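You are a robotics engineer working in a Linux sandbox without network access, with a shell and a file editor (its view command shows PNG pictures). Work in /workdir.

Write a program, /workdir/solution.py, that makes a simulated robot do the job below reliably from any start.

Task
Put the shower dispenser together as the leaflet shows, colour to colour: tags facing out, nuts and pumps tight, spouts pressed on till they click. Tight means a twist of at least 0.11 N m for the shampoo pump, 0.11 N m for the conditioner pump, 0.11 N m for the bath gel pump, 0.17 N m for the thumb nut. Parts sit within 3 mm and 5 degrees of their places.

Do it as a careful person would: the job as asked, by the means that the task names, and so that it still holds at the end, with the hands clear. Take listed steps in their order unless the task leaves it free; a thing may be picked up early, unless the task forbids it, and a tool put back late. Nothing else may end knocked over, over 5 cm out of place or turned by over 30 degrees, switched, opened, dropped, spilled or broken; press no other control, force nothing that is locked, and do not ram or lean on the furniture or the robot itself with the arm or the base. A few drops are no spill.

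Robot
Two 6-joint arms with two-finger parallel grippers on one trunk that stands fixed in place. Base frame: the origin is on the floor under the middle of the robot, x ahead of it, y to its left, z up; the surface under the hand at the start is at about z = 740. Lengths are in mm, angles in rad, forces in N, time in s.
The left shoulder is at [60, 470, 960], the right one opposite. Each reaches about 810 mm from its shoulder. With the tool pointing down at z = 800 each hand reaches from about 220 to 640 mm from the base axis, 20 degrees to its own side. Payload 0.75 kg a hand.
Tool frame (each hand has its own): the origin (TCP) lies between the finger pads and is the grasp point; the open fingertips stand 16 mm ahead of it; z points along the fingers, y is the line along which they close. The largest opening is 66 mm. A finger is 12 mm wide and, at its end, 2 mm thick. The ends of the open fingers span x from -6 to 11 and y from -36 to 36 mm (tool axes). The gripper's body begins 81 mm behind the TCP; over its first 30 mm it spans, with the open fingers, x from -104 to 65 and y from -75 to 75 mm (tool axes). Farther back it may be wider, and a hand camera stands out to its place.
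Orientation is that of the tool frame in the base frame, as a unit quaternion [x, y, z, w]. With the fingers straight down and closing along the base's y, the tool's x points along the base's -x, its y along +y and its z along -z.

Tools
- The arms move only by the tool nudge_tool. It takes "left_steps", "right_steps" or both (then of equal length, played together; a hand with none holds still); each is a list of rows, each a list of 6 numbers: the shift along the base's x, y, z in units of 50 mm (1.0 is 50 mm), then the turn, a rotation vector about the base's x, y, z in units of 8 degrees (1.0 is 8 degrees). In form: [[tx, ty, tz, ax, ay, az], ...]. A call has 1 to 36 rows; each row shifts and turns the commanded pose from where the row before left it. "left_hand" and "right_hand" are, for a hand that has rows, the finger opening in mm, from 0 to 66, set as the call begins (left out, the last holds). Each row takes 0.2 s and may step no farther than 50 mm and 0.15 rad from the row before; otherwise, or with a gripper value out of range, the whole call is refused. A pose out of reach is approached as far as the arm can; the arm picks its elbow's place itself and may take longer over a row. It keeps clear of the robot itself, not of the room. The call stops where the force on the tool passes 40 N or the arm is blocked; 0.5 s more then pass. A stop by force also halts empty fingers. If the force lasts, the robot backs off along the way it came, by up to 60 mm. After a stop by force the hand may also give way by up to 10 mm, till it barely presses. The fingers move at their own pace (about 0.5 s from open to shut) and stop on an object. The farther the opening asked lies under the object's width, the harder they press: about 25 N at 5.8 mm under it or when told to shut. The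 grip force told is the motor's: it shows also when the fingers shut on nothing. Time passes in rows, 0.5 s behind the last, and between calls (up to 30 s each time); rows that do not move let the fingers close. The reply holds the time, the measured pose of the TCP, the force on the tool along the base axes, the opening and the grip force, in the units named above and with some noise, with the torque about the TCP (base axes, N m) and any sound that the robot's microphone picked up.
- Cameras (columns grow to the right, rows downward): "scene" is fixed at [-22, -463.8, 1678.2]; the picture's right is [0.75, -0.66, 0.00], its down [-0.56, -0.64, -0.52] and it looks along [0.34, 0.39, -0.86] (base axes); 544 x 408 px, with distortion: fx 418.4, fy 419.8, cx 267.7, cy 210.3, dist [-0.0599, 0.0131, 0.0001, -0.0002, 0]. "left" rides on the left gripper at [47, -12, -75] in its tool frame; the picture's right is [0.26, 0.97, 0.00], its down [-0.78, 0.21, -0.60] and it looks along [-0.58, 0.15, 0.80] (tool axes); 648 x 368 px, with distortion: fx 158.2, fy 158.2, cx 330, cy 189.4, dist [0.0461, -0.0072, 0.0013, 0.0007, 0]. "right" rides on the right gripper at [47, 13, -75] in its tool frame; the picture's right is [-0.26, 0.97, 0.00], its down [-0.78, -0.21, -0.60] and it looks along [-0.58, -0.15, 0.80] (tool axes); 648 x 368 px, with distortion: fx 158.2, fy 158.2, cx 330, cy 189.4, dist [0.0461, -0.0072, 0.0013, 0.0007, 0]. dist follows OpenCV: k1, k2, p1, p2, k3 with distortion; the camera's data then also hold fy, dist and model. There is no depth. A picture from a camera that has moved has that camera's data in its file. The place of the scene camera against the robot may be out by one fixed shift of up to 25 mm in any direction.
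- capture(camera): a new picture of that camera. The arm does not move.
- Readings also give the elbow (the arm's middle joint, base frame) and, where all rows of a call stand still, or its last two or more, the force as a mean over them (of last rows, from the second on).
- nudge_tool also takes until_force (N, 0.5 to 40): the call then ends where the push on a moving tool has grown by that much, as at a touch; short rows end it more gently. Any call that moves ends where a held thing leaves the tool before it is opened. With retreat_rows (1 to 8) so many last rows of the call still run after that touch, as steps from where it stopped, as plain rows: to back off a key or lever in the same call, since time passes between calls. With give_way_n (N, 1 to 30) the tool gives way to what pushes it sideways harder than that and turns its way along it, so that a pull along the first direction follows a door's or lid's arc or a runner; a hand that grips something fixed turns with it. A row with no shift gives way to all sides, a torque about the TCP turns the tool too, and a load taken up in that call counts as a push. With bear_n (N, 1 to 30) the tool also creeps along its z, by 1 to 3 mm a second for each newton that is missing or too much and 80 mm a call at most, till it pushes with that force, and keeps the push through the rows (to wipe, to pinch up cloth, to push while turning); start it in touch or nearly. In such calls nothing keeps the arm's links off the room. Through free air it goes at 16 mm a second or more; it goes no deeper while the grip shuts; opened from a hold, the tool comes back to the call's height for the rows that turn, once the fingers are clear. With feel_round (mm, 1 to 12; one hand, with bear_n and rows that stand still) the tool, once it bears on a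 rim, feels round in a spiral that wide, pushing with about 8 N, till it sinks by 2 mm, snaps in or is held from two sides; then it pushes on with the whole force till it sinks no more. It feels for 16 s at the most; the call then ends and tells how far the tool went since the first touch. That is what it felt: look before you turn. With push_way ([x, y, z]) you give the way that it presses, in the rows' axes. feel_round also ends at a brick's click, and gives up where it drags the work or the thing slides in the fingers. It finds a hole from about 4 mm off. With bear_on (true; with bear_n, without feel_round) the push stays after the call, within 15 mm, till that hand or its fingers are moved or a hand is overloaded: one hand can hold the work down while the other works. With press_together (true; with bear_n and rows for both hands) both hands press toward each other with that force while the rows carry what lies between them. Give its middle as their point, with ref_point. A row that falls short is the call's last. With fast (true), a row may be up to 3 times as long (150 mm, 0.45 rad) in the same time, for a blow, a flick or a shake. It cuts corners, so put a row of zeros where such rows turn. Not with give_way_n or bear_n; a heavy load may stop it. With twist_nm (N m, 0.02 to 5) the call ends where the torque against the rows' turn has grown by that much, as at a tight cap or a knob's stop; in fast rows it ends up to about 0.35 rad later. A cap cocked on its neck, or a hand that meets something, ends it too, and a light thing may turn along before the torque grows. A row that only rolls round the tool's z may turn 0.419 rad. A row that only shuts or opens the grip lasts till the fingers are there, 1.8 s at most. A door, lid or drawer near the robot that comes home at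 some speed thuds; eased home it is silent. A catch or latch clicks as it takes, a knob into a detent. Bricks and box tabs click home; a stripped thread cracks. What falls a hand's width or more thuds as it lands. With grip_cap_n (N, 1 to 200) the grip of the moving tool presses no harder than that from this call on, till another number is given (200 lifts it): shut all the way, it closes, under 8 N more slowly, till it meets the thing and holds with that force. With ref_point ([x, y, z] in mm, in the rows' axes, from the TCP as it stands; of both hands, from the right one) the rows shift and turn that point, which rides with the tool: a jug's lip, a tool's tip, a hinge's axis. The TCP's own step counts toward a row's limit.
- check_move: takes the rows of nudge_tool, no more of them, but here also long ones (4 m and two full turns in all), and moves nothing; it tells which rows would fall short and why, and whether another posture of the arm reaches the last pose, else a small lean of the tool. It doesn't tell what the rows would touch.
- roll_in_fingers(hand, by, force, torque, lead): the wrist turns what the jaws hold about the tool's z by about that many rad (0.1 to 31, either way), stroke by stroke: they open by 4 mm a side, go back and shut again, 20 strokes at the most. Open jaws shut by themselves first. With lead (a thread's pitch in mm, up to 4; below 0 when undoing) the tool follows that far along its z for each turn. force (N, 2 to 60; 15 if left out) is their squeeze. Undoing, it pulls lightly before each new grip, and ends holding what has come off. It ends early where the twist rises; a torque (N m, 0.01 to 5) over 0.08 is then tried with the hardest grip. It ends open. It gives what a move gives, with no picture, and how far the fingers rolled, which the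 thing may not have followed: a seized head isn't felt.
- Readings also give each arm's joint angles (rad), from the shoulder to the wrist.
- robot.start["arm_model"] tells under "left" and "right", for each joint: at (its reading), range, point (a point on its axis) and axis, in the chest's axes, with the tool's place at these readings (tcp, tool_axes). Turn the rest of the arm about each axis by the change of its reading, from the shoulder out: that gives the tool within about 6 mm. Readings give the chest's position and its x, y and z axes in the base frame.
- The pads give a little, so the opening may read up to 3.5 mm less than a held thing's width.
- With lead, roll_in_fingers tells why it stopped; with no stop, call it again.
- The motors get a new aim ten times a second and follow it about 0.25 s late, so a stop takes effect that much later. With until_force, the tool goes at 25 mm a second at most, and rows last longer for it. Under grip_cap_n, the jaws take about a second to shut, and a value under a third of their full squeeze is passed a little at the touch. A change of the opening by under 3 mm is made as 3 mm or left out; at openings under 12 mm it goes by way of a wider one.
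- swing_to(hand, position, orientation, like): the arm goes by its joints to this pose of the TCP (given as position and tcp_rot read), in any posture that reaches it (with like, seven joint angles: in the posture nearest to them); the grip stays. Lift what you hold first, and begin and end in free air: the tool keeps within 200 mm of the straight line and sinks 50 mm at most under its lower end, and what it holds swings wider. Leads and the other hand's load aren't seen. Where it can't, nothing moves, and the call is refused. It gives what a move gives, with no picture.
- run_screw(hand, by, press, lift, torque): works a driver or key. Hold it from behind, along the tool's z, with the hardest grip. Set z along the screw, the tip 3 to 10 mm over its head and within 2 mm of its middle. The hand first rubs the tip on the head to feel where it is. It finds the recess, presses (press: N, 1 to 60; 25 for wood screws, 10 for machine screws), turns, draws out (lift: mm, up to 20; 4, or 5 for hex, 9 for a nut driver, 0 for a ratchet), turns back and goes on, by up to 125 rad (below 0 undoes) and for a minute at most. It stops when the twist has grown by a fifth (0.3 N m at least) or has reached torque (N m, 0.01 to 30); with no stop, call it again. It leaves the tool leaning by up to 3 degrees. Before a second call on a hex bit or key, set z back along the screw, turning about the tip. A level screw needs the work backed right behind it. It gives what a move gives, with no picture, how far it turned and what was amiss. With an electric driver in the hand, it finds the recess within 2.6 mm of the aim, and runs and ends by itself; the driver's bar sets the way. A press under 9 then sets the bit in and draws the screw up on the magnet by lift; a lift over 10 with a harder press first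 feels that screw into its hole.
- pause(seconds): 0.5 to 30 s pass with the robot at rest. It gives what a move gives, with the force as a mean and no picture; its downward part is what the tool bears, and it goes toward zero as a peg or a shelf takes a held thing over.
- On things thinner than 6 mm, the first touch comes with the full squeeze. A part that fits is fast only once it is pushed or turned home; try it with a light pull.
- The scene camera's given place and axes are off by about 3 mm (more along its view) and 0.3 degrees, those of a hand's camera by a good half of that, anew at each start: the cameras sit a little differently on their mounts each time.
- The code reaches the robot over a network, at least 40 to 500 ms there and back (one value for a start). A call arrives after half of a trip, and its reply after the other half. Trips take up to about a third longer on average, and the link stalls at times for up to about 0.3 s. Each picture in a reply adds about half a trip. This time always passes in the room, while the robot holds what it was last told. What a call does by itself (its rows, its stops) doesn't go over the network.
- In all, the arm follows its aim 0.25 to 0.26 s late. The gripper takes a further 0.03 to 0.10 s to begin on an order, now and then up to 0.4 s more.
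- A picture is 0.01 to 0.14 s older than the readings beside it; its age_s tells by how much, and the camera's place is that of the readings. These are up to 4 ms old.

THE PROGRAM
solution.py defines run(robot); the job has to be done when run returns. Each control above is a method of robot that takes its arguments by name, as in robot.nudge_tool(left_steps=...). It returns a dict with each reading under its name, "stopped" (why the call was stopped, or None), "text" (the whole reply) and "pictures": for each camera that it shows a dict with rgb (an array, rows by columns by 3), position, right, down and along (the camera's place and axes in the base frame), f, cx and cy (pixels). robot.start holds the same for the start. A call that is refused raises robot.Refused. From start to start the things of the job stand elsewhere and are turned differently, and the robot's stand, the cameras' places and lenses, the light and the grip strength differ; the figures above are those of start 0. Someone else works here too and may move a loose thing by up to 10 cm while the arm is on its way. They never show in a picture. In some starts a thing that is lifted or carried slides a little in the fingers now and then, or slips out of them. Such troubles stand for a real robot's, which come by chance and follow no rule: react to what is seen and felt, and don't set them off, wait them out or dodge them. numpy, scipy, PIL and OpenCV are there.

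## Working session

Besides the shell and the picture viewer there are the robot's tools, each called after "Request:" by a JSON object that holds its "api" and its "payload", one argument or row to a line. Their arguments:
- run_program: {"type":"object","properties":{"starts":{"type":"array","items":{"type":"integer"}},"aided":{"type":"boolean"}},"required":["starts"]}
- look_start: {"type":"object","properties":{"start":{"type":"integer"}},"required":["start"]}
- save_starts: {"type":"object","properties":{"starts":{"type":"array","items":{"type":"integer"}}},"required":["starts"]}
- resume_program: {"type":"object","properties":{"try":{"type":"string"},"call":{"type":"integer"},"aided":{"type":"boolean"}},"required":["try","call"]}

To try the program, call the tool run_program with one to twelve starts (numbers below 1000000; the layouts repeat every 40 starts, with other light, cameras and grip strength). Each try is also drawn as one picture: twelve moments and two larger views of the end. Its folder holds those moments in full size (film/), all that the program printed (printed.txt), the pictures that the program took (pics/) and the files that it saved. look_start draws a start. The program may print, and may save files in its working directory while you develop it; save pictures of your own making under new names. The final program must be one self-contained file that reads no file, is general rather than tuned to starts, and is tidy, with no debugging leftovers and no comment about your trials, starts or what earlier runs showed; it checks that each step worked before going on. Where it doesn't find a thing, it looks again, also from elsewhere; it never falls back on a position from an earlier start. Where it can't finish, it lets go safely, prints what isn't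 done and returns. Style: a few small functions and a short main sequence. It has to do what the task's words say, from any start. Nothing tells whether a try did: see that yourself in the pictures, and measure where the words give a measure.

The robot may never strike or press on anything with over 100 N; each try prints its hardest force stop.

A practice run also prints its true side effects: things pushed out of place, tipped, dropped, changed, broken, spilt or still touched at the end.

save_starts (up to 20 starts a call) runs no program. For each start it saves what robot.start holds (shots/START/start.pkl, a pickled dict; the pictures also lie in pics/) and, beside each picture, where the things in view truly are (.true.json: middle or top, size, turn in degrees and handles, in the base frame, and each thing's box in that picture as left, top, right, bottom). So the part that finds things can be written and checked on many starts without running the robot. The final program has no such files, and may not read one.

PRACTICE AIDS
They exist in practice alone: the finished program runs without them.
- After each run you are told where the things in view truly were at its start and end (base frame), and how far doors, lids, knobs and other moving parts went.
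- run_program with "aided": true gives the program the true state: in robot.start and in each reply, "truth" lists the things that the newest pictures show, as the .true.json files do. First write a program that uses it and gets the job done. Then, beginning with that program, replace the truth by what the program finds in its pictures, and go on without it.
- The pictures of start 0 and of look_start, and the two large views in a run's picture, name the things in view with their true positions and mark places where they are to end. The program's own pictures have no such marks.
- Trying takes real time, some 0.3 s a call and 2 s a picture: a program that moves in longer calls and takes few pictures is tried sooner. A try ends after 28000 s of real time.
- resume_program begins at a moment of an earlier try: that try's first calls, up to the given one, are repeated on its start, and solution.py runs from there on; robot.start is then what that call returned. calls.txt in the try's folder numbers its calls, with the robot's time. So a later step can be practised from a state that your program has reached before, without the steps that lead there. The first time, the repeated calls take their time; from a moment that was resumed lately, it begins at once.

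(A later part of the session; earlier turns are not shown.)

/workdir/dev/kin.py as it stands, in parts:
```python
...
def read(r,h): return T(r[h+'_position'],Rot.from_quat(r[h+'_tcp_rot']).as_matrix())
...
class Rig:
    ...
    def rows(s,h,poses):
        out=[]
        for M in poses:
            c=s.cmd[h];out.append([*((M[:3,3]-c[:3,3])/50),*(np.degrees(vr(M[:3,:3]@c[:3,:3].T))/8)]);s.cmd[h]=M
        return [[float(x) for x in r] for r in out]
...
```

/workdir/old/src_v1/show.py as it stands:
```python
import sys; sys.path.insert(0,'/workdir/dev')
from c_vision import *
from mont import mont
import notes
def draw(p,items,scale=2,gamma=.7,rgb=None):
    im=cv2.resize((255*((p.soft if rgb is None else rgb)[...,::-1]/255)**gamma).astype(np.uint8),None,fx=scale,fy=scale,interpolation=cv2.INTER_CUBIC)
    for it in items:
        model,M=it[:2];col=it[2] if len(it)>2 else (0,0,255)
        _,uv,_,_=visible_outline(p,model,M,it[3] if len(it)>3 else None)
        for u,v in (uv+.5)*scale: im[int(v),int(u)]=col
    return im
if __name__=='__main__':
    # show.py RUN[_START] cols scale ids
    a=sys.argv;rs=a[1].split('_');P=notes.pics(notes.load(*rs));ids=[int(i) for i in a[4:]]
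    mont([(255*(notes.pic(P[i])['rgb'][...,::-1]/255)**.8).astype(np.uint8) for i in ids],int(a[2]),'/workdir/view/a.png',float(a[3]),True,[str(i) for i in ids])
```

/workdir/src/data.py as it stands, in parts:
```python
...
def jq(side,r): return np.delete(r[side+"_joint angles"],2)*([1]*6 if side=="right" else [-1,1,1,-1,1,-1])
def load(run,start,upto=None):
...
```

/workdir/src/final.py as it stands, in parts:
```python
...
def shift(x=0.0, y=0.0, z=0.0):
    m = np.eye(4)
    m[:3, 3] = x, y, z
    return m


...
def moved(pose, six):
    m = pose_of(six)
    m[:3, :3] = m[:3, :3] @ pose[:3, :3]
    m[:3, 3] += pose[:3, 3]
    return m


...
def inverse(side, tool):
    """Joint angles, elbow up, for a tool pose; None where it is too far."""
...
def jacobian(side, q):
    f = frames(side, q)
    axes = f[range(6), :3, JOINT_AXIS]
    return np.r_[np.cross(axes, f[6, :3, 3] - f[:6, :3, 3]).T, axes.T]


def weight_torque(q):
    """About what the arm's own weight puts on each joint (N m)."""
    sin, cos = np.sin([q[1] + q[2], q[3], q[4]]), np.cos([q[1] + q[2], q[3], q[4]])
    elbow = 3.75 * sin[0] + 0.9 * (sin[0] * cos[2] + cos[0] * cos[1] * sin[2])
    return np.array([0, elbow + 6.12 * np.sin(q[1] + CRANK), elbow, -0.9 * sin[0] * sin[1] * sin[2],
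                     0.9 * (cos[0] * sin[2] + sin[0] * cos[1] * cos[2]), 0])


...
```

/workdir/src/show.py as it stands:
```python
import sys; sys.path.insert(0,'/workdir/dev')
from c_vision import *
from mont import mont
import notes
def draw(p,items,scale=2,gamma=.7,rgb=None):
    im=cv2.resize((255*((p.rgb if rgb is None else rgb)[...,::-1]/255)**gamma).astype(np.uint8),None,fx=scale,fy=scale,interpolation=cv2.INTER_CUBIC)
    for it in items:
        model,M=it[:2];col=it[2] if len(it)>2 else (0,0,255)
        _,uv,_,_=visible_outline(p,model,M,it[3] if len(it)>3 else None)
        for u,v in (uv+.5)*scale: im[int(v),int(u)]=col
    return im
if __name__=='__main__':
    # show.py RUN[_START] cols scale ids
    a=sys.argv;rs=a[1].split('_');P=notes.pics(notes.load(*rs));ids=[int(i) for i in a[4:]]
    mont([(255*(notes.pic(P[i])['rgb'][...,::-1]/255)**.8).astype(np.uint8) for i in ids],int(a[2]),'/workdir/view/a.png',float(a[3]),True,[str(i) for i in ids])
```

```bash
cd /workdir/runs/033_start3; grep -v -E "settle|learn|found" notes.txt | cut -c1-170 | head -150
```

```text
[3 t7 p0] sight holder 0.30 131 [ 487.18 -377.39  739.82    6.85    8.84   89.5 ]
[5 t12 p1] sight holder 0.84 408 [389.68 -35.64 746.23  -1.33  -0.6  -86.72]
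[7 t16 p2] sight holder 0.91 776 [388.04 -36.65 744.88  -1.82  -0.89 -86.88]
[55 t91 p25] ===== bath gel tag real 74
[55 t91 p25] chose bath gel tag left 2.36 5 [ 344.18 -106.    748.  ] 24.00
[57 t102 p26] locate bath gel tag 0.79 55 [ 2.22 -0.44 -0.   -0.43 -1.32 -0.49] TRUE [-0.7  0.7 -1.6] yaw -0 tilt 0
[64 t111 p26] grasp 5 3.50 24.40 [ 0.01  1.38 -0.13 -0.17  0.06  0.03]
[67 t114 p27] in hand bath gel tag 0.78 77 [ 0.94  0.03  0.01 -0.04 -0.01  0.09]
[69 t118 p28] in hand bath gel tag 0.86 87 [ 1.47 -0.11 -0.04  0.71  0.55 -0.4 ]
[69 t118 p28] hover TRUE [ 1.  -1.1 -0.1] yaw -0 tilt 1
[77 t129 p28] ledge 14.00 1.50 [ 1.03 -0.05 13.13 -0.09 -0.3   0.2 ]
[78 t133 p28] ledge 14.00 2.50 [ 0.31  0.61  4.86  0.53 -0.01  0.05]
[79 t134 p28] down [ 1.08 -0.85 -0.17 -0.12 -0.01  0.17]
[82 t137 p29] seat bath gel tag 0.68 75 [1.   1.81 1.88 1.84 0.15 0.53] TRUE [1.5 0.6 0. ] yaw 0 tilt 0
[82 t137 p29] ===== conditioner tag real 107
[82 t137 p29] chose conditioner tag left 1.11 5 [341.8  -31.37 748.  ] 0.00
[84 t142 p30] locate conditioner tag 1.00 57 [ 4.53 -2.49  0.21  0.03  0.05 -0.41] TRUE [-0.5  0.9 -0.8] yaw 0 tilt 0
[89 t148 p30] grasp 5 3.50 23.80 [-0.48  0.98 -0.78 -0.44  0.35 -0.04]
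[92 t151 p31] in hand conditioner tag 0.62 52 [ 0.76  0.05 -0.03  0.04 -0.25  0.05]
[94 t156 p32] in hand conditioner tag 0.89 71 [ 0.46 -0.22  0.14  0.34  0.11 -0.26]
[94 t156 p32] hover TRUE [ 0.2 -0.4 -0.7] yaw 0 tilt 0
[102 t166 p32] ledge 14.00 1.50 [-0.35  0.44  6.85  0.27  0.13 -0.05]
[103 t168 p32] down [-0.18  0.65  0.16  0.34  0.04 -0.08]
[106 t171 p33] seat conditioner tag 0.44 36 [ 0.26 -0.29  0.32  0.05  0.08  0.31] TRUE [ 0.4 -0.7  0. ] yaw 0 tilt 0
[106 t171 p33] ===== shampoo tag real 138
[106 t171 p33] chose shampoo tag left 1.44 5 [339.79  43.29 748.  ] 0.00
[108 t176 p34] locate shampoo tag 0.58 35 [ 0.83 -4.41  0.07  0.08  0.06 -1.69] TRUE [-2.6  3.9 -1.1] yaw 1 tilt 10
[112 t181 p34] grasp 5 3.50 23.60 [ 0.35  1.4   0.21 -0.23  0.19 -0.37]
[115 t184 p35] in hand shampoo tag 0.47 37 [ 0.11 -0.08  0.12 -0.05 -0.04  0.  ]
[117 t189 p36] in hand shampoo tag 0.73 63 [ 4.    0.33  3.63  0.13  0.35 -0.3 ]
[117 t189 p36] hover TRUE [-0.7 -0.1  2.3] yaw -0 tilt 0
[125 t200 p36] ledge 14.00 1.50 [ 0.87  0.27  7.4   0.09 -0.09 -0.18]
[126 t201 p36] down [ 0.2   0.08 -1.9   0.14  0.11  0.19]
[129 t204 p37] seat shampoo tag 0.89 78 [ 0.48  1.87  0.21  2.95  0.06 -1.24] TRUE [ 0.3 -0.1  0. ] yaw 0 tilt 0
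[129 t204 p37] ===== bath gel refill real 171
[129 t204 p37] chose bath gel refill left 2.68 46 [ 395.61 -105.32  748.  ] 32.00
[131 t209 p38] locate bath gel refill 0.74 138 [ 2.31 -1.8  -3.05 -0.3   0.14  0.15] TRUE [1.2 0.7 2.2] yaw -2 tilt 0
[138 t219 p38] grasp 46 45.50 23.80 [ 0.64 -1.11  1.05  0.06 -0.1   0.19]
[141 t222 p39] in hand bath gel refill 0.73 230 [-0.35 -0.22  0.04  0.31  2.15  0.19]
[143 t226 p40] in hand bath gel refill 0.81 259 [ 0.15  0.07 -0.21  0.05 -0.18  0.18]
[143 t226 p40] hover TRUE [ 0.4 -1.1 -1. ] yaw -1 tilt 1
[151 t238 p40] ledge 20.00 1.50 [ 1.81 -2.2  19.89 -1.13  0.08  0.46]
[152 t241 p40] ledge 20.00 2.50 [ 0.27 -2.76 20.41 -0.74 -0.37 -0.  ]
[153 t245 p40] ledge 20.00 3.50 [ 0.54 -2.48 20.4  -0.93 -0.44 -0.  ]
[154 t249 p40] ledge 20.00 5 [ 0.76 -2.37 20.41 -0.76 -0.39  0.05]
[155 t252 p40] ledge 20.00 6.50 [ 0.79 -1.45 20.52 -0.52 -0.34  0.1 ]
[156 t256 p40] ledge 20.00 None [-0.06 -0.52 13.64 -0.15 -0.15  0.02]
[157 t258 p40] down [ 0.38 -0.9   1.06 -0.06 -0.05 -0.01]
[160 t261 p41] seat bath gel refill 0.92 167 [-2.54 -0.25 -1.04 -0.04  1.07  0.78] TRUE [ 1.2 -0.7  0. ] yaw 0 tilt 0
[160 t261 p41] ===== conditioner refill real 229
[160 t261 p41] chose conditioner refill right 3.46 46 [393.11 -30.21 748.  ] 32.00
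[163 t272 p42] locate conditioner refill 0.95 181 [-0.58  0.16  0.94 -0.15  0.14  6.22] TRUE [ 1.7  0.3 -0.5] yaw 2 tilt 0
[170 t282 p42] grasp 46 45.80 24.40 [ 0.39 -0.36 -0.22 -0.04  0.27 -0.18]
[173 t285 p43] in hand conditioner refill 0.81 262 [-0.83 -0.12 -0.6  -0.54  0.81 -0.81]
[175 t290 p44] in hand conditioner refill 0.70 221 [ 0.45 -0.03  1.03 -0.34 -0.04 -0.57]
[175 t290 p44] hover TRUE [ 0.3 -0.4  0.3] yaw 1 tilt 0
[179 t297 p44] ledge 20.00 1.50 [-0.22  0.19 11.89 -0.05  0.17  0.37]
[180 t298 p44] down [ 0.32  0.08  0.22  0.06 -0.13  0.45]
[183 t302 p45] seat conditioner refill 0.97 195 [ 0.39  0.29 -0.8  -0.02  0.07  1.57] TRUE [ 0.1 -1.   0. ] yaw 1 tilt 0
[183 t302 p45] ===== shampoo refill real 261
[183 t302 p45] chose shampoo refill left 0.92 46 [391.13  45.1  748.  ] 0.00
[186 t311 p46] locate shampoo refill 0.98 140 [ 1.44  0.35 -0.39 -0.09 -0.14  0.43] TRUE [1.1 1.5 1.3] yaw -90 tilt 0
[190 t317 p46] grasp 46 45.50 23.70 [ 0.45  0.57 -1.42 -0.21  0.44 -0.01]
[193 t320 p47] in hand shampoo refill 0.86 193 [-0.2  -0.1  -0.1   0.29 -0.29 -0.12]
[195 t325 p48] in hand shampoo refill 0.88 193 [-0.11 -0.07  0.2   0.11  0.18 -0.28]
[195 t325 p48] hover TRUE [-0.  -0.2 -0.4] yaw -90 tilt 0
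[200 t333 p48] ledge 20.00 1.50 [ 0.99 -0.22 18.24 -0.19 -0.02  0.13]
[201 t336 p48] ledge 20.00 2.50 [ 0.18 -0.71 11.47  0.15 -0.02 -0.03]
[202 t338 p48] down [ 0.55 -0.29  0.07  0.28  0.02 -0.08]
[205 t341 p49] seat shampoo refill 0.94 105 [ 0.38  0.38 -0.53 -0.24  0.27 -0.12] TRUE [1.1 0.6 0. ] yaw -90 tilt 0
[205 t341 p49] ===== lock plate real 293
[205 t341 p49] chose lock plate left 2.34 44 [393.55 -29.95 861.5 ] 16.00
[207 t345 p50] locate lock plate 0.89 519 [ 0.09 -0.39 -1.02  0.46 -0.17  0.21] TRUE [ 0.2  1.5 -1. ] yaw 180 tilt 0
[214 t355 p50] grasp 44 43.00 23.90 [-0.11  1.48 -0.49 -0.09 -0.1  -0.62]
[217 t358 p51] in hand lock plate 0.82 442 [ 0.5  -0.27  0.35  0.28  0.25  0.34]
[218 t360 p51] STOPPED stopped in row 5 (left hand): the held thing left the tool; the commanded pose is now the measured one
[218 t360 p51] TROUBLE the left arm was stopped: stopped in row 5 (left hand): the held thing left the tool; the commanded pose is now the measured one
[224 t369 p53] chose lock plate left 2.44 44 [393.55 -29.95 861.5 ] 16.00
[226 t374 p54] locate lock plate 0.87 488 [ 0.19 -0.4  -0.47 -0.02  0.04  0.25] TRUE [ 0.7  1.3 -0.4] yaw -180 tilt 0
[233 t383 p54] grasp 44 43.00 24.30 [-0.01  1.04 -0.51 -0.18  0.21 -0.42]
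[236 t386 p55] in hand lock plate 0.86 468 [-0.1  -0.25 -0.36  0.25  0.15  0.43]
[238 t394 p56] in hand lock plate 0.79 424 [-0.04  0.07 -0.1   0.   -0.01 -0.03]
[238 t394 p56] hover TRUE [ 0.4 -0.3 -1.2] yaw 180 tilt 2
[246 t404 p56] ledge 24.00 1.50 [ 0.61  0.97 15.57 -0.06 -0.33 -0.28]
[251 t411 p56] ledge 16.50 1.50 [ 1.7   0.05 16.84 -0.42 -0.26 -0.38]
[252 t415 p56] ledge 16.50 2.50 [ 1.02  1.8   3.17  0.18  0.3  -0.45]
[253 t416 p56] down [ 0.65 -1.34  0.74 -0.39 -0.07 -0.41]
[256 t419 p57] seat lock plate 0.65 291 [ 0.53  0.05  0.59 -0.31  0.05 -0.39] TRUE [ 0.2 -0.  -0.5] yaw -180 tilt 0
[256 t419 p57] ===== thumb nut real 354
[256 t419 p57] chose thumb nut right 1.50 24 [ 397.61 -157.83  873.5 ] 0.00
[259 t432 p58] locate thumb nut 0.76 58 [ 1.13  0.81 -0.25 -0.04  0.04 -0.  ] TRUE [-0.7 -1.5 -1.2] yaw -151 tilt 0
[266 t441 p58] grasp 24 23.40 23.60 [-1.45 -0.7  -1.63  0.01 -0.26 -0.04]
[269 t444 p59] in hand thumb nut 0.59 48 [-0.39  0.04  0.3  -0.06  0.6   0.01]
[271 t448 p60] in hand thumb nut 0.57 46 [ 0.04  0.09 -0.02  0.03 -0.09  0.  ]
[271 t448 p60] hover TRUE [-0.7 -1.1 -0.4] yaw -152 tilt 1
[275 t454 p60] ledge 5.00 1.50 [ 0.33 -0.03  0.29  0.22 -0.03  0.01]
[276 t455 p60] down [ 0.32  0.07  0.18  0.03 -0.2   0.23]
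[278 t458 p60] screw right 0.00 5.50
[280 t463 p61] seat thumb nut 0.41 32 [-1.04 -0.26  1.24 -0.03 -0.04  0.  ] TRUE [-0.8 -0.4 -0.5] yaw -153 tilt 0
[287 t482 p61] stroke 5.50 False 23.80 [ 0.35  0.29 -2.33  0.22 -0.04] [-0.17, 0.25, 0.1]
[293 t501 p61] stroke 5.50 False 22.80 [ 0.55 -0.12 -0.44  0.31 -0.07] [0.1, -0.11, 0.0]
[299 t518 p61] stroke 5.50 False 23.10 [ 0.36  0.58  0.26  0.23 -0.06] [0.01, 0.18, 0.02]
[304 t534 p61] stroke 5.51 False 23.80 [0.36 0.79 0.96 0.28 0.05] [0.04, -0.02, 0.02]
[309 t550 p61] stroke 5.51 False 23.80 [0.46 0.39 0.86 0.12 0.15] [0.07, 0.11, 0.01]
[315 t568 p61] stroke 5.51 False 22.80 [-1.04 -1.2   0.45 -0.36  0.64] [0.08, 0.17, 0.02]
[319 t582 p61] STOPPED stopped in row 36 (right hand): the torque grew by the amount asked; the commanded pose is now the measured one
[319 t582 p61] stroke 4.91 True 23.10 [-1.73  1.59  2.07  0.28  0.59] [-0.09, 0.02, -0.06]
[325 t597 p61] STOPPED stopped in row 14 (right hand): the torque grew by the amount asked; the commanded pose is now the measured one
[325 t597 p61] stroke 0.51 True 23.10 [ 0.55 -0.21 -1.24  0.25  0.04] [-0.18, 0.13, -0.08]
[329 t607 p61] STOPPED stopped in row 15 (right hand): the torque grew by the amount asked; the commanded pose is now the measured one
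[329 t607 p61] stroke 0.52 True 23.10 [ 1.25 -0.31 -1.24  0.25 -0.19] [-0.02, 0.12, -0.11]
[330 t608 p61] screwed 6.20
[332 t610 p62] seat thumb nut 0.25 19 [-0.36 -0.81  0.82  0.11 -0.05 -0.  ] TRUE [ 0.1  0.8 -0.5] yaw -84 tilt 0
[332 t610 p62] ===== thumb nut real 528
[332 t610 p62] chose thumb nut right 4.17 24 [389.37  98.34 873.5 ] 24.00
[334 t616 p63] locate thumb nut 0.71 58 [ 1.38  0.39 -0.29  0.01  0.03 -0.  ] TRUE [ 0.7  1.7 -0.4] yaw -112 tilt 0
[338 t622 p63] grasp 24 24.10 24.10 [-0.66 -0.3   0.17  0.01 -0.16 -1.52]
[341 t624 p64] in hand thumb nut 0.18 15 [-0.61 -0.03 -0.21 -0.01  0.1  -0.  ]
[343 t630 p65] in hand thumb nut 0.71 61 [-0.13 -0.15 -0.15  0.03 -0.46 -0.03]
[343 t630 p65] holder unseen 0.90 43 48
[343 t630 p65] hover TRUE [-0.2 -2.1 -1.3] yaw -113 tilt 1
[351 t640 p65] ledge 5.00 1.50 [ 3.21  3.25  3.04  1.33 -0.91  0.26]
[352 t644 p65] ledge 5.00 2.50 [ 1.5   1.24 -0.07  0.9  -0.57  0.62]
[353 t646 p65] down [ 0.51  0.45 -0.17  0.59 -0.34  0.1 ]
[355 t648 p65] screw left 0.00 5.50
[358 t658 p66] seat thumb nut 0.42 32 [-0.15 -0.12  0.79 -0.03  0.05 -0.  ] TRUE [ 0.1 -0.8 -0.5] yaw -111 tilt 0
[363 t675 p66] stroke 5.50 False 22.80 [ 0.69  0.9  -2.46 -0.3  -0.22] [-0.03, -0.08, 0.04]
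[369 t695 p66] stroke 5.49 False 23.10 [ 2.09  0.09 -2.87 -0.47 -0.51] [0.35, 0.09, 0.02]
[375 t713 p66] stroke 5.49 False 23.80 [ 1.09  0.4  -2.36 -0.22 -0.22] [0.03, -0.09, 0.03]
[381 t735 p66] stroke 5.48 False 23.10 [ 2.09 -0.4  -2.96 -0.3  -0.34] [0.33, 0.1, 0.08]
[389 t758 p66] stroke 5.48 False 23.10 [ 1.62  0.4  -0.35 -0.17 -0.51] [0.11, 0.05, 0.02]
[395 t779 p66] stroke 5.49 False 23.40 [ 2.11  0.1   0.25 -0.21 -0.4 ] [0.17, 0.08, 0.04]
[401 t800 p66] stroke 5.46 False 22.80 [ 4.39 -1.12 -1.67 -0.41 -0.7 ] [0.09, 0.04, 0.3]
[407 t810 p66] STOPPED stopped in row 5 (left hand): the torque grew by the amount asked; the commanded pose is now the measured one
[407 t810 p66] stroke 0.23 True 23.10 [ 0.37 -1.59  2.48 -0.95  0.38] [0.01, 0.12, -0.14]
[414 t822 p66] STOPPED stopped in row 10 (left hand): the torque grew by the amount asked; the commanded pose is now the measured one
[414 t822 p66] stroke 0.33 True 23.10 [-0.19 -2.2   0.23 -0.44 -0.17] [0.09, 0.16, -0.09]
[418 t830 p66] STOPPED stopped in row 10 (left hand): the torque grew by the amount asked; the commanded pose is now the measured one
[418 t830 p66] stroke 0.32 True 23.10 [-0.29 -1.29 -0.46 -0.32 -0.14] [0.08, 0.14, -0.12]
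[419 t832 p66] screwed 6.25
[421 t833 p67] seat thumb nut 0.31 24 [-0.57 -0.85  0.8   0.14 -0.06 -0.  ] TRUE [ 0.1  0.5 -0.5] yaw -106 tilt 0
[421 t833 p67] ===== shampoo pump real 745
[421 t833 p67] chose shampoo pump right 8.78 33 [390.81  45.28 878.  ] 88.00
[424 t844 p68] locate shampoo pump 0.86 197 [ 1.06 -1.43  1.74  1.51  0.45  0.7 ] TRUE [ 0.   1.3 -5.9] yaw 88 tilt 83
[430 t852 p68] grasp 33 31.50 24.50 [-0.73 -0.06 -0.16  0.01 -0.36 -0.78]
[433 t855 p69] in hand shampoo pump 0.65 139 [-0.23  0.04 -0.33 -0.11 -0.89  0.67]
[435 t862 p70] in hand shampoo pump 0.44 94 [ 0.11  0.32  0.2   0.01 -0.21  0.54]
[435 t862 p70] holder unseen 0.00 0 0
[435 t862 p70] hover TRUE [ 0.1  5.  -0.1] yaw 96 tilt 2
[440 t870 p70] ledge 116.00 1.50 [ -0.09  -0.85 106.7   -0.14  -0.35  -0.05]
```

```bash
cd /workdir/runs/033_start3; grep -v -E "learn|found|STOPPED" notes.txt | cut -c1-150 | awk '/shampoo pump real/{f=1} f' | grep -v -E "settle" | head -150; sed -n 280,295p calls.txt | cut -c1-250
```

```text
[421 t833 p67] ===== shampoo pump real 745
[421 t833 p67] chose shampoo pump right 8.78 33 [390.81  45.28 878.  ] 88.00
[424 t844 p68] locate shampoo pump 0.86 197 [ 1.06 -1.43  1.74  1.51  0.45  0.7 ] TRUE [ 0.   1.3 -5.9] yaw 88 tilt 83
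[430 t852 p68] grasp 33 31.50 24.50 [-0.73 -0.06 -0.16  0.01 -0.36 -0.78]
[433 t855 p69] in hand shampoo pump 0.65 139 [-0.23  0.04 -0.33 -0.11 -0.89  0.67]
[435 t862 p70] in hand shampoo pump 0.44 94 [ 0.11  0.32  0.2   0.01 -0.21  0.54]
[435 t862 p70] holder unseen 0.00 0 0
[435 t862 p70] hover TRUE [ 0.1  5.  -0.1] yaw 96 tilt 2
[440 t870 p70] ledge 116.00 1.50 [ -0.09  -0.85 106.7   -0.14  -0.35  -0.05]
[445 t878 p70] ledge 7.50 1.50 [ 0.67  1.37  8.29  0.74 -1.4  -0.17]
[446 t881 p70] ledge 7.50 2.50 [ 0.65  0.46  8.28  0.87 -0.84 -0.25]
[447 t885 p70] ledge 7.50 3.50 [-0.05 -0.16  8.37  0.8  -0.9  -0.18]
[448 t888 p70] ledge 7.50 5 [ 0.05  0.95  8.18  0.62 -0.95 -0.01]
[449 t892 p70] ledge 7.50 6.50 [-0.65  1.65  8.28  0.71 -0.92  0.13]
[450 t896 p70] ledge 7.50 None [-0.48  0.05  1.1   0.52 -0.71  0.3 ]
[451 t897 p70] down [ 0.2   0.31  1.    0.52 -0.65  0.22]
[453 t900 p70] screw left 0.00 5.50
[456 t911 p71] seat shampoo pump 0.83 115 [-1.17 -1.38  5.23  0.12  0.17  0.  ] TRUE [ 0.1 -0.4  0. ] yaw 99 tilt 0
[461 t928 p71] stroke 5.48 False 31.50 [ 0.08  0.45 -3.42 -0.46 -0.05] [-0.15, 0.08, 0.07]
[466 t947 p71] stroke 5.48 False 31.80 [ 0.07 -0.36 -1.85 -0.87 -0.1 ] [-0.05, 0.0, 0.01]
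[470 t958 p71] stroke 1.37 True 31.80 [-0.38 -0.46  1.2  -0.35 -0.5 ] [-0.17, 0.01, -0.03]
[475 t968 p71] stroke 0.22 True 31.80 [ 1.17  1.26 -2.41 -0.28  0.17] [-0.1, -0.02, -0.04]
[481 t975 p71] stroke 0.03 True 31.50 [ 0.77  0.77 -2.01 -0.21  0.5 ] [-0.15, -0.06, -0.01]
[482 t976 p71] screwed 2.01
[484 t978 p72] seat shampoo pump 0.83 113 [ 1.09 -0.32  5.26 -0.71 -0.14  0.  ] TRUE [-0.9 -0.3  0. ] yaw -158 tilt 0
[484 t978 p72] ===== conditioner pump real 872
[484 t978 p72] chose conditioner pump right 5.48 33 [393.12 -29.61 878.  ] 80.00
[487 t988 p73] locate conditioner pump 0.85 199 [ 0.21  0.17  1.55  0.18 -0.08  0.7 ] TRUE [-0.7  1.3 -1.1] yaw 90 tilt 87
[494 t997 p73] grasp 33 32.20 23.70 [-1.8   0.12  0.73 -0.15 -0.55 -1.16]
[497 t1000 p74] in hand conditioner pump 0.67 155 [-1.81  0.19 -0.94  0.13  0.33  0.44]
[499 t1008 p75] in hand conditioner pump 0.62 144 [-0.23 -0.18  0.46  0.08  1.8   0.64]
[499 t1008 p75] hover TRUE [ 0.9  1.6 -2.1] yaw 101 tilt 2
[507 t1019 p75] ledge 116.00 1.50 [ -0.1   -0.95 108.04   0.71  -0.41  -0.06]
[515 t1030 p75] ledge 7.50 1.50 [ 1.28  2.46 10.37  1.22 -0.95  0.02]
[516 t1034 p75] ledge 7.50 2.50 [-0.2   0.25  9.98  1.09 -1.15 -0.45]
[517 t1038 p75] ledge 7.50 3.50 [-0.01  0.65  9.68  1.06 -0.99 -0.36]
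[518 t1041 p75] ledge 7.50 5 [ 0.49  0.55  8.88  1.   -1.07 -0.29]
[519 t1045 p75] ledge 7.50 6.50 [ 0.39  0.65  8.48  0.72 -1.13 -0.27]
[520 t1048 p75] ledge 7.50 None [-0.24 -0.64  2.42  0.68 -0.47 -0.58]
[521 t1050 p75] down [ 0.6   1.59  2.51  0.39 -0.77  0.15]
[523 t1053 p75] screw right 0.00 5.50
[525 t1058 p76] seat conditioner pump 0.37 50 [-0.21  0.15  0.65  0.48 -0.16 -0.  ] TRUE [ 0.2 -0.   0. ] yaw 102 tilt 0
[530 t1073 p76] stroke 5.49 False 30.40 [ 0.74 -0.98 -0.12  0.3  -0.78] [0.03, -0.12, 0.05]
[535 t1090 p76] stroke 5.49 False 31.10 [ 0.44  0.32 -0.31  0.55 -0.94] [-0.07, -0.04, 0.0]
[539 t1100 p76] stroke 1.38 True 31.80 [-1.05 -0.37 -0.11  0.11 -0.45] [0.16, -0.03, -0.05]
[544 t1108 p76] stroke 0.06 True 31.50 [-0.34 -0.93 -2.41 -0.63 -0.04] [0.16, -0.08, -0.03]
[548 t1113 p76] stroke 0.05 True 30.80 [-0.24  0.87 -2.79 -0.05 -0.1 ] [0.25, 0.0, -0.06]
[549 t1114 p76] screwed 2.00
[551 t1116 p77] seat conditioner pump 0.39 53 [ 0.16 -1.03 -0.14  0.71  0.56  0.  ] TRUE [ 0.2 -0.   0. ] yaw -168 tilt 0
[551 t1116 p77] ===== bath gel pump real 1004
[551 t1116 p77] chose bath gel pump right 6.17 33 [ 395.85 -104.47  878.  ] 72.00
[554 t1131 p78] locate bath gel pump 0.85 195 [ 2.19  1.87 -0.31  1.07 -0.47  0.38] TRUE [ 2.5  0.2 -0.6] yaw 91 tilt 83
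[561 t1140 p78] grasp 33 31.80 23.80 [ 0.16  4.83 -0.55 -1.15 -0.52  0.24]
[564 t1143 p79] in hand bath gel pump 0.78 173 [ 0.04 -0.33  0.24  0.66 -2.25  2.06]
[567 t1155 p80] in hand bath gel pump 0.66 149 [-0.26 -0.1   0.53  0.1   0.14  0.26]
[567 t1155 p80] hover TRUE [ 1.8  2.1 -2.4] yaw 89 tilt 1
[571 t1162 p80] ledge 116.00 1.50 [  0.04  -2.19 108.06   0.3   -0.23  -0.75]
[574 t1167 p80] ledge 7.50 1.50 [ 0.62 -0.65  9.5   0.77 -1.55 -0.45]
[575 t1170 p80] ledge 7.50 2.50 [ 1.38  0.47  8.8   0.98 -0.89 -0.55]
[576 t1174 p80] ledge 7.50 3.50 [ 1.68  0.66  8.6   0.75 -0.99 -0.21]
[577 t1178 p80] ledge 7.50 5 [ 1.29 -0.24  9.1   0.93 -1.   -0.58]
[578 t1181 p80] ledge 7.50 6.50 [ 0.98  1.17  8.51  1.05 -0.78 -0.41]
[579 t1185 p80] ledge 7.50 None [-1.35  0.05  2.25  0.54 -0.2  -0.38]
[580 t1186 p80] down [ 0.52  1.19  1.66  0.54 -0.67  0.02]
[582 t1190 p80] screw right 0.00 5.50
[584 t1195 p81] seat bath gel pump 0.67 86 [-0.92  0.64  3.61  0.47 -0.24 -0.  ] TRUE [ 1.2 -1.7  0. ] yaw 91 tilt 0
[589 t1210 p81] stroke 5.49 False 30.40 [-0.96 -1.96 -0.47 -0.1  -0.21] [0.02, -0.15, 0.03]
[597 t1231 p81] stroke 5.49 False 31.80 [-0.57 -1.35 -2.96 -0.02 -0.38] [-0.05, 0.05, 0.08]
[602 t1243 p81] stroke 1.60 True 31.80 [-0.16  0.65 -2.54  0.54 -0.16] [-0.05, 0.06, -0.14]
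[606 t1249 p81] stroke 0.08 True 30.40 [-1.38 -0.97 -2.36 -0.11 -0.9 ] [-0.07, 0.04, -0.05]
[611 t1256 p81] stroke 0.07 True 30.80 [ 0.85  0.47 -1.65  0.03 -0.06] [0.04, 0.02, -0.01]
[612 t1257 p81] screwed 2.03
[614 t1259 p82] seat bath gel pump 0.56 76 [-1.   -0.25  3.84  0.82  0.51  0.  ] TRUE [0.2 0.4 0. ] yaw -176 tilt 0
[614 t1259 p82] ===== shampoo spout real 1156
[614 t1259 p82] chose shampoo spout right 3.06 24 [390.79  45.57 898.  ] 32.00
[617 t1273 p83] locate shampoo spout 0.77 80 [ 1.64  0.75 -0.37 -0.01 -0.01  0.1 ] TRUE [ 1.4  0.7 -0.9] yaw -0 tilt 0
[624 t1282 p83] grasp 24 22.80 24.00 [ 2.55  8.18  0.54 -2.41  0.7  -1.97]
[627 t1284 p84] in hand shampoo spout 0.70 80 [ -1.09  -0.44   2.27   0.5  -11.94  -1.2 ]
[630 t1296 p85] in hand shampoo spout 0.37 42 [-0.25 -0.1  -0.24 -0.   -0.05 -0.03]
[630 t1296 p85] hover TRUE [ 0.5  2.2 -2.2] yaw -2 tilt 13
[638 t1308 p85] ledge 9.00 1.50 [ 3.55 -1.47 10.78  0.68 -1.28 -1.21]
[639 t1311 p85] ledge 9.00 2.50 [ 2.63 -1.59 10.08  0.99 -1.   -1.03]
[640 t1315 p85] ledge 9.00 3.50 [ 1.43  0.42  9.8   0.9  -1.06 -0.65]
[641 t1319 p85] ledge 9.00 5 [ 0.83  0.32  9.8   0.93 -0.96 -0.71]
[642 t1322 p85] ledge 9.00 6.50 [ 1.22 -0.9   9.79  1.11 -0.93 -0.78]
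[643 t1326 p85] ledge 9.00 None [ 0.91 -1.87  1.6   0.35 -0.32 -1.05]
[644 t1327 p85] down [-0.04 -0.24  1.39  0.73 -0.35 -0.45]
[645 t1329 p85] press 9 [ 0.85 -0.03  0.08  0.67 -0.67 -0.36] [-4.2, -6.6, 8.6] 
[646 t1331 p85] press 15 [ 2.63  0.96 -0.73  1.77 -1.31 -0.93] [-1.0, -0.2, 10.3] 
[647 t1334 p85] press 22 [ 4.32  2.36 -0.84  1.59 -1.81 -0.17] [-2.4, -0.9, 14.3] 
[648 t1337 p85] press 30 [ 5.19  3.36 -4.24  2.3  -2.2  -0.4 ] [-1.0, 2.6, 17.6] snap
[651 t1340 p86] seat shampoo spout 0.61 59 [-1.04 -0.76  1.31 -0.   -0.17 -2.4 ] TRUE [-0.3  0.6  0. ] yaw -4 tilt 0
[651 t1340 p86] ===== conditioner spout real 1233
[651 t1340 p86] chose conditioner spout right 1.28 24 [393.26 -29.36 898.  ] 0.00
[653 t1349 p87] locate conditioner spout 0.93 99 [ 1.62  0.57 -0.86 -0.03 -0.01  1.14] TRUE [2.  1.1 0.4] yaw -0 tilt 0
[660 t1358 p87] grasp 24 22.80 23.30 [-4.05  1.76  0.88 -0.46 -1.5   0.37]
[663 t1361 p88] in hand conditioner spout 0.74 82 [-1.35 -0.26  0.1  -0.12 -0.35 -0.59]
[665 t1365 p89] in hand conditioner spout 0.56 61 [-0.36  0.1   0.52  0.02  0.07  0.15]
[665 t1365 p89] hover TRUE [-0.1  1.1 -0.4] yaw -0 tilt 2
[673 t1376 p89] ledge 9.00 1.50 [ 2.06  1.63  1.27  0.54 -0.8  -0.03]
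[674 t1377 p89] down [ 2.15  1.02  0.67  0.64 -0.83 -0.09]
[675 t1379 p89] press 9 [ 3.23  0.9  -2.03  0.97 -1.13 -0.12] [-2.8, -3.7, 12.5] snap
[678 t1382 p90] seat conditioner spout 0.43 48 [-0.39 -0.47  0.45  0.06 -0.08 -0.1 ] TRUE [-0.3  0.   0. ] yaw 0 tilt 0
[678 t1382 p90] ===== bath gel spout real 1272
[678 t1382 p90] chose bath gel spout right 3.52 24 [ 395.68 -104.37  898.  ] 40.00
[680 t1389 p91] locate bath gel spout 0.78 80 [ 1.67 -1.39 -0.24 -0.02  0.01  0.64] TRUE [ 1.4 -0.4 -0. ] yaw -1 tilt 0
[686 t1397 p91] grasp 24 22.80 24.10 [ 0.03 -0.76 -1.68  0.23 -0.12  0.12]
[689 t1400 p92] in hand bath gel spout 0.68 77 [-1.78 -0.07 -1.35 -0.21 -0.56  0.18]
[692 t1409 p93] in hand bath gel spout 0.58 65 [-0.49 -0.17 -0.6   0.04  0.22 -0.01]
[692 t1409 p93] hover TRUE [ 0.4  1.  -0.8] yaw -0 tilt 1
[700 t1420 p93] ledge 9.00 1.50 [ 3.99 -0.57 10.18  0.5  -1.16 -0.64]
[701 t1424 p93] ledge 9.00 2.50 [ 3.98 -0.46  9.29  0.76 -1.   -0.65]
[702 t1428 p93] ledge 9.00 3.50 [ 3.58 -1.57  9.28  0.51 -1.14 -0.69]
[703 t1431 p93] ledge 9.00 5 [ 1.96 -1.36  2.42  0.16 -0.46 -0.74]
[704 t1433 p93] down [ 2.48  0.51  2.22  0.38 -0.78 -0.23]
[705 t1434 p93] press 9 [ 2.76  1.69  1.01  0.69 -1.23 -0.54] [-3.3, 1.1, 9.3] 
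[706 t1437 p93] press 15 [ 3.03  2.48 -0.49  1.48 -1.59 -0.67] [-3.0, 1.6, 14.9] 
[707 t1439 p93] press 22 [ 3.9   2.68 -5.08  1.32 -1.63 -0.19] [-1.9, -2.2, 14.9] snap
[710 t1442 p94] seat bath gel spout 0.55 58 [-1.39 -1.3   1.81  0.1  -0.23 -2.52] TRUE [-1.3 -0.6  0. ] yaw -3 tilt 0
280 463.5 s capture
281 465.6 s nudge_tool
282 466.6 s nudge_tool
283 467.8 s nudge_tool
284 469.0 s nudge_tool
285 470.1 s nudge_tool
286 480.2 s nudge_tool
287 481.8 s nudge_tool
288 483.9 s nudge_tool
289 487.9 s nudge_tool
290 489.1 s nudge_tool
291 490.3 s nudge_tool
292 499.2 s nudge_tool
293 500.8 s nudge_tool
294 502.0 s nudge_tool
295 506.0 s nudge_tool
```

```bash
cd /workdir/src; cat > t_k.py <<'E'
from data import *
L=notes.load(33,3)
cmd={};rows={'left':[],'right':[]}
def rd(r,s):
    m=shift(*r[s+'_position']);m[:3,:3]=Rotation.from_quat(r[s+'_tcp_rot']).as_matrix();return m
for l in L:
    r=l['r']
    if l['name']=='start':
        cmd={s:rd(r,s) for s in rows};continue
    if l['name']!='nudge_tool':continue
    for s in rows:
        if s+'_steps' in l['kw']:
            for row in l['kw'][s+'_steps']: cmd[s]=moved(cmd[s],np.array(row)*[50,50,50,8*DEG,8*DEG,8*DEG])
            if r['stopped']: cmd[s]=rd(r,s);continue
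            q=jq(s,r);a=inverse(s,cmd[s])
            if a is None: continue
            J=jacobian(s,q);J[:3]/=1000
            tau=J.T@np.r_[r[s+'_wrist_force'],r[s+'_moment']]
            rows[s].append(np.r_[a-q,tau,weight_torque(q),l['n']])
for s in rows:
    A=np.array(rows[s]);A=A[abs(A[:,:6]).max(1)<.3]
    for j in range(6):
        X=np.c_[A[:,6+j],np.ones(len(A)),A[:,12+j]];y=A[:,j]
        c=np.linalg.lstsq(X,y,rcond=None)[0];print(s,j,'K',round(-1/c[0],1),'off',round(c[1]*1e3,1),'w',round(c[2]*1e3,2),'res mrad',round(np.std(y-X@c)*1e3,2),'of',round(y.std()*1e3,2))
E
python3 t_k.py
```

```text
left 0 K 780.6 off -4.6 w 0.0 res mrad 5.53 of 5.55
left 1 K 234.2 off 18.3 w -4.49 res mrad 23.75 of 25.75
left 2 K 277.2 off -19.6 w 11.78 res mrad 18.64 of 20.64
left 3 K 159.3 off 11.8 w -36.27 res mrad 18.65 of 19.29
left 4 K -844.8 off -36.6 w -18.41 res mrad 22.02 of 22.21
left 5 K 16.5 off -1.7 w 0.0 res mrad 20.11 of 20.27
right 0 K 889.7 off -0.0 w 0.0 res mrad 5.85 of 5.89
right 1 K 192.2 off 30.0 w -5.85 res mrad 22.48 of 25.96
right 2 K 359.3 off -19.1 w 10.01 res mrad 29.94 of 30.89
right 3 K 127.0 off 2.7 w -1.07 res mrad 26.95 of 27.07
right 4 K 2760.1 off -24.1 w -33.24 res mrad 29.12 of 30.46
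right 5 K -12.6 off 7.4 w 0.0 res mrad 27.65 of 27.78
```

```bash
cd /workdir/src; cat >> t_k.py <<'E'
print()
for s in rows:
    A=np.array(rows[s]);print(s);
    for n in (60,100,200,250,300,400,500,600,700):
        k=abs(A[:,-1]-n).argmin();print(int(A[k,-1]),(A[k,:6]*1e3).round(),A[k,6:12])
E
python3 t_k.py | tail -21; python3 - <<'E'
import sys; sys.path.insert(0,'/workdir/src')
import notes
L=notes.load(33,3)
print(L[319]['r']['text']); print(L[319]['r'].keys())
E
```

```text
left
60 [ -6.  23.   6. -41. -57.  47.] [-0.19  0.32  1.89  0.33  0.91  0.01]
100 [-11. -40.  13.  26. -31. -14.] [-0.26  0.36 -1.26 -0.01 -1.54  0.07]
200 [ -8.   5.  32.  27. -57. -13.] [ 0.13 -6.51 -3.38 -0.13  0.48  0.02]
250 [ -3. -34.  53. -11. -55.   6.] [-0.34  1.78  3.2   0.14  2.17 -0.01]
257 [ 18. -21.  16.  -7.   4.  20.] [-0.19  0.06 -1.75 -0.22 -1.27 -0.01]
400 [-10. -30.  30.  19. -47.  27.] [ 0.64 -0.18  0.08  0.14  0.23 -0.16]
485 [ 11. -41.  60.   7. -56.  13.] [-0.14 -0.02 -1.47 -0.11 -1.04 -0.  ]
485 [ 11. -41.  60.   7. -56.  13.] [-0.14 -0.02 -1.47 -0.11 -1.04 -0.  ]
485 [ 11. -41.  60.   7. -56.  13.] [-0.14 -0.02 -1.47 -0.11 -1.04 -0.  ]
right
43 [-1. 10. -4. -2.  0.  1.] [0.14 0.14 1.63 0.17 0.61 0.02]
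43 [-1. 10. -4. -2.  0.  1.] [0.14 0.14 1.63 0.17 0.61 0.02]
184 [  1. -13.  16.  -2.   2.   3.] [ 0.12 -0.28 -1.5   0.08 -0.88  0.01]
258 [  8.  20. -35.  -3.  26.   8.] [ 0.2  -1.73 -1.4   0.09 -0.38  0.02]
300 [ -5. -27.  24.  16. -34. -18.] [ 0.05 -0.62 -1.65 -0.01 -0.86  0.01]
423 [ -7.   4.  -2.  29. -22.  -7.] [-0.06  1.27  2.86  0.12  2.18  0.05]
500 [ 2.  3. -1. 27.  3.  2.] [ 0.15 -0.68 -0.51 -0.32  0.18 -0.03]
600 [ 0. 17. -9. -4.  1. -1.] [-0.67  0.32  1.78 -0.34  1.18  0.  ]
700 [ -1.  22.  14.  22. -17.  10.] [-0.26 -4.58 -3.3  -1.01  0.08  0.04]
time: 582.4
left_position: [263.6, 498.4, 1085.6]
left_tcp_rot: [-0.072, 0.997, -0.001, -0.004]
left_wrist_force: [0.3, -0.2, -0.4]
left_moment: [0.01, 0.02, 0.02]
left_gripper_width: 54.2
left_grasp_force: 0.0
left_joint angles: [-0.14, -0.499, 0.0, 1.958, 0.002, 1.689, 0.002]
left_elbow: [-30.0, 457.1, 1252.0]
right_position: [398.3, -155.6, 887.1]
right_tcp_rot: [0.575, 0.818, -0.004, -0.001]
right_wrist_force: [2.4, 1.9, -0.6]
right_moment: [-0.09, 0.02, -0.06]
right_gripper_width: 23.1
right_grasp_force: 24.7
right_joint angles: [0.749, 0.459, 0.0, 1.506, 0.0, 1.183, 1.974]
right_elbow: [197.1, -343.0, 1202.0]
right joints allow a turn about the tool's z of: [1.047, -4.887]
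chest position: [0.0, 0.1, 960.1]
chest axes: [[1.0, 0.0, 0.0], [0.0, 1.0, 0.0], [0.0, 0.0, 1.0]]
stopped in row 36 (right hand): the torque grew by the amount asked; the commanded pose is now the measured one
dict_keys(['stopped', 'text', 'time', 'left_position', 'left_tcp_rot', 'left_wrist_force', 'left_moment', 'left_gripper_width', 'left_grasp_force', 'left_joint angles', 'left_elbow', 'right_position', 'right_tcp_rot', 'right_wrist_force', 'right_moment', 'right_gripper_width', 'right_grasp_force', 'right_joint angles', 'right_elbow', "right joints allow a turn about the tool's z of", 'chest position', 'chest axes', 'stopped in row 36 (right hand)', 'truth'])
```

```bash
cd /workdir/src; cat > t_k2.py <<'E'
from g_job import *
import pickle,notes
for n in (55,106,205,256,332,484,678):
    b,_=pickle.load(open(f'../runs/033_start3/ck_{n}.pkl','rb'))
    for a in b.arms: print(n,a.side,((a.aim-a.q)*1e3).round(),(a.slack[:,0]*1e3).round(),a.slack[:,1])
L=notes.load(33,3)
print(L[0]['r']['left_position'],L[0]['r']['left_tcp_rot'],L[1]['kw']['left_steps'][:3])
E
python3 t_k2.py
```

```text
55 left [  4. -23.  -9.  -9.  14.   7.] [  4.  -4. -12.  -4.   8.   5.] [1.23 1.05 0.94 1.32 1.14 1.26]
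55 right [ -7.  -2. -20.   2.   9.  -5.] [-1. -7. -3. -0.  3.  0.] [0.96 0.98 1.25 1.15 1.04 0.98]
106 left [  3. -63.  -3.  -7.   4.   9.] [ 3. -6. -8. -3. 12.  3.] [1.01 1.01 0.82 1.27 0.93 1.22]
106 right [ -7.  -2. -20.   2.   9.  -5.] [-1. -7. -3. -0.  3.  0.] [0.96 0.98 1.25 1.15 1.04 0.98]
205 left [  5. -50. -25.  -8.  16.   7.] [ 3. -3. -8. -6.  8.  3.] [1.05 0.95 1.01 1.13 0.99 1.33]
205 right [ -4. -24.  -1.   2.  10.  -3.] [-0. -4.  1.  0.  1. -0.] [0.96 0.93 0.84 1.12 0.92 1.  ]
256 left [  1. -54. -35.  15.  30. -17.] [  4. -16.   1.  -8.   7.   8.] [1.18 0.86 1.24 1.28 1.16 1.56]
256 right [ -4. -24.  -1.   2.  10.  -3.] [-0. -4.  1.  0.  1. -0.] [0.96 0.93 0.84 1.12 0.92 1.  ]
332 left [ 10. -30. -16.  -2.  17.   9.] [  4. -14.  -3.  -8.   8.   8.] [1.24 0.86 1.08 1.29 1.17 1.54]
332 right [ -1. -50. -17.   3.   8.   3.] [ 1. -6. -0.  1.  2.  0.] [1.09 0.95 0.97 1.25 1.22 1.26]
484 left [  1. -54. -47.   3.  29.  19.] [ -3.  -6. -20.   2.  17.  11.] [1.4  0.96 0.96 1.35 1.14 1.86]
484 right [  5. -13. -21.   0.  28.  12.] [ 3. -0. -6. -1.  6.  8.] [0.92 0.89 0.99 1.16 1.54 1.07]
678 left [  9.  -1. -55. -10.  58.  27.] [ -2.   6. -28.   1.  20.  12.] [1.51 0.92 0.74 1.3  1.23 1.9 ]
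678 right [ -1.   4. -91.   3.  68.  13.] [ -1.   7. -24.  -8.  26.  22.] [1.09 0.87 1.48 1.44 1.46 1.94]
[353.8, 14.5, 966.0] [0.001, 1.0, 0.006, -0.003] [[0.4145442356062483, 0.6991044653662073, 0.5147003343672555, -0.05180791137750367, -0.04839995493831362, 0.05823242411561563], [0.3485904981823842, 0.6751761977466524, 0.30798427340893797, 0.010438686501144328, -0.0065180450124969185, 0.06399140546853262], [0.2731192561903492, 0.6974535980104364, 0.28476200848530653, 0.011210550059131746, -0.0051471182938540375, 0.06398370091378427]]
```

```bash
cd /workdir/src; python3 - <<'E'
import re
s=open('t_k.py').read()
s=s[:s.index('for s in rows:\n    A=')].replace("weight_torque(q),l['n']","q,l['n']")+'''
for s in rows:
    A=np.diff(np.array(rows[s]),axis=0);A=A[(A[:,-1]==1)&(abs(A[:,12:18]).max(1)<.06)]
    for j in range(6):
        x=A[:,j];y=A[:,6+j];k=x@y/(x@x);print(s,j,len(x),'K',round(k,1),round(y@y/(x@y),1),'res Nm',round(np.std(y-k*x),3),'of',round(y.std(),3))
'''
open('t_k.py','w').write(s)
E
python3 t_k.py
```

```text
left 0 140 K -30.5 -2179.0 res Nm 0.589 of 0.593
left 1 140 K -53.2 -267.8 res Nm 2.587 of 2.886
left 2 140 K -212.8 -435.0 res Nm 1.773 of 2.48
left 3 140 K -15.8 -153.7 res Nm 0.219 of 0.231
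left 4 140 K 9.0 4110.4 res Nm 1.367 of 1.369
left 5 140 K -3.6 -15.8 res Nm 0.049 of 0.056
right 0 211 K -43.3 -3196.2 res Nm 0.799 of 0.805
right 1 211 K -70.3 -160.6 res Nm 1.853 of 2.488
right 2 211 K -159.6 -412.7 res Nm 1.624 of 2.076
right 3 211 K -39.5 -196.1 res Nm 0.356 of 0.398
right 4 211 K -61.9 -1035.2 res Nm 1.448 of 1.491
right 5 211 K -1.9 -40.3 res Nm 0.056 of 0.057
```

```bash
cd /workdir/src; python3 show.py 33_3 2 1.2 83 84 85 89 70 75
```

```text
(no output)
```

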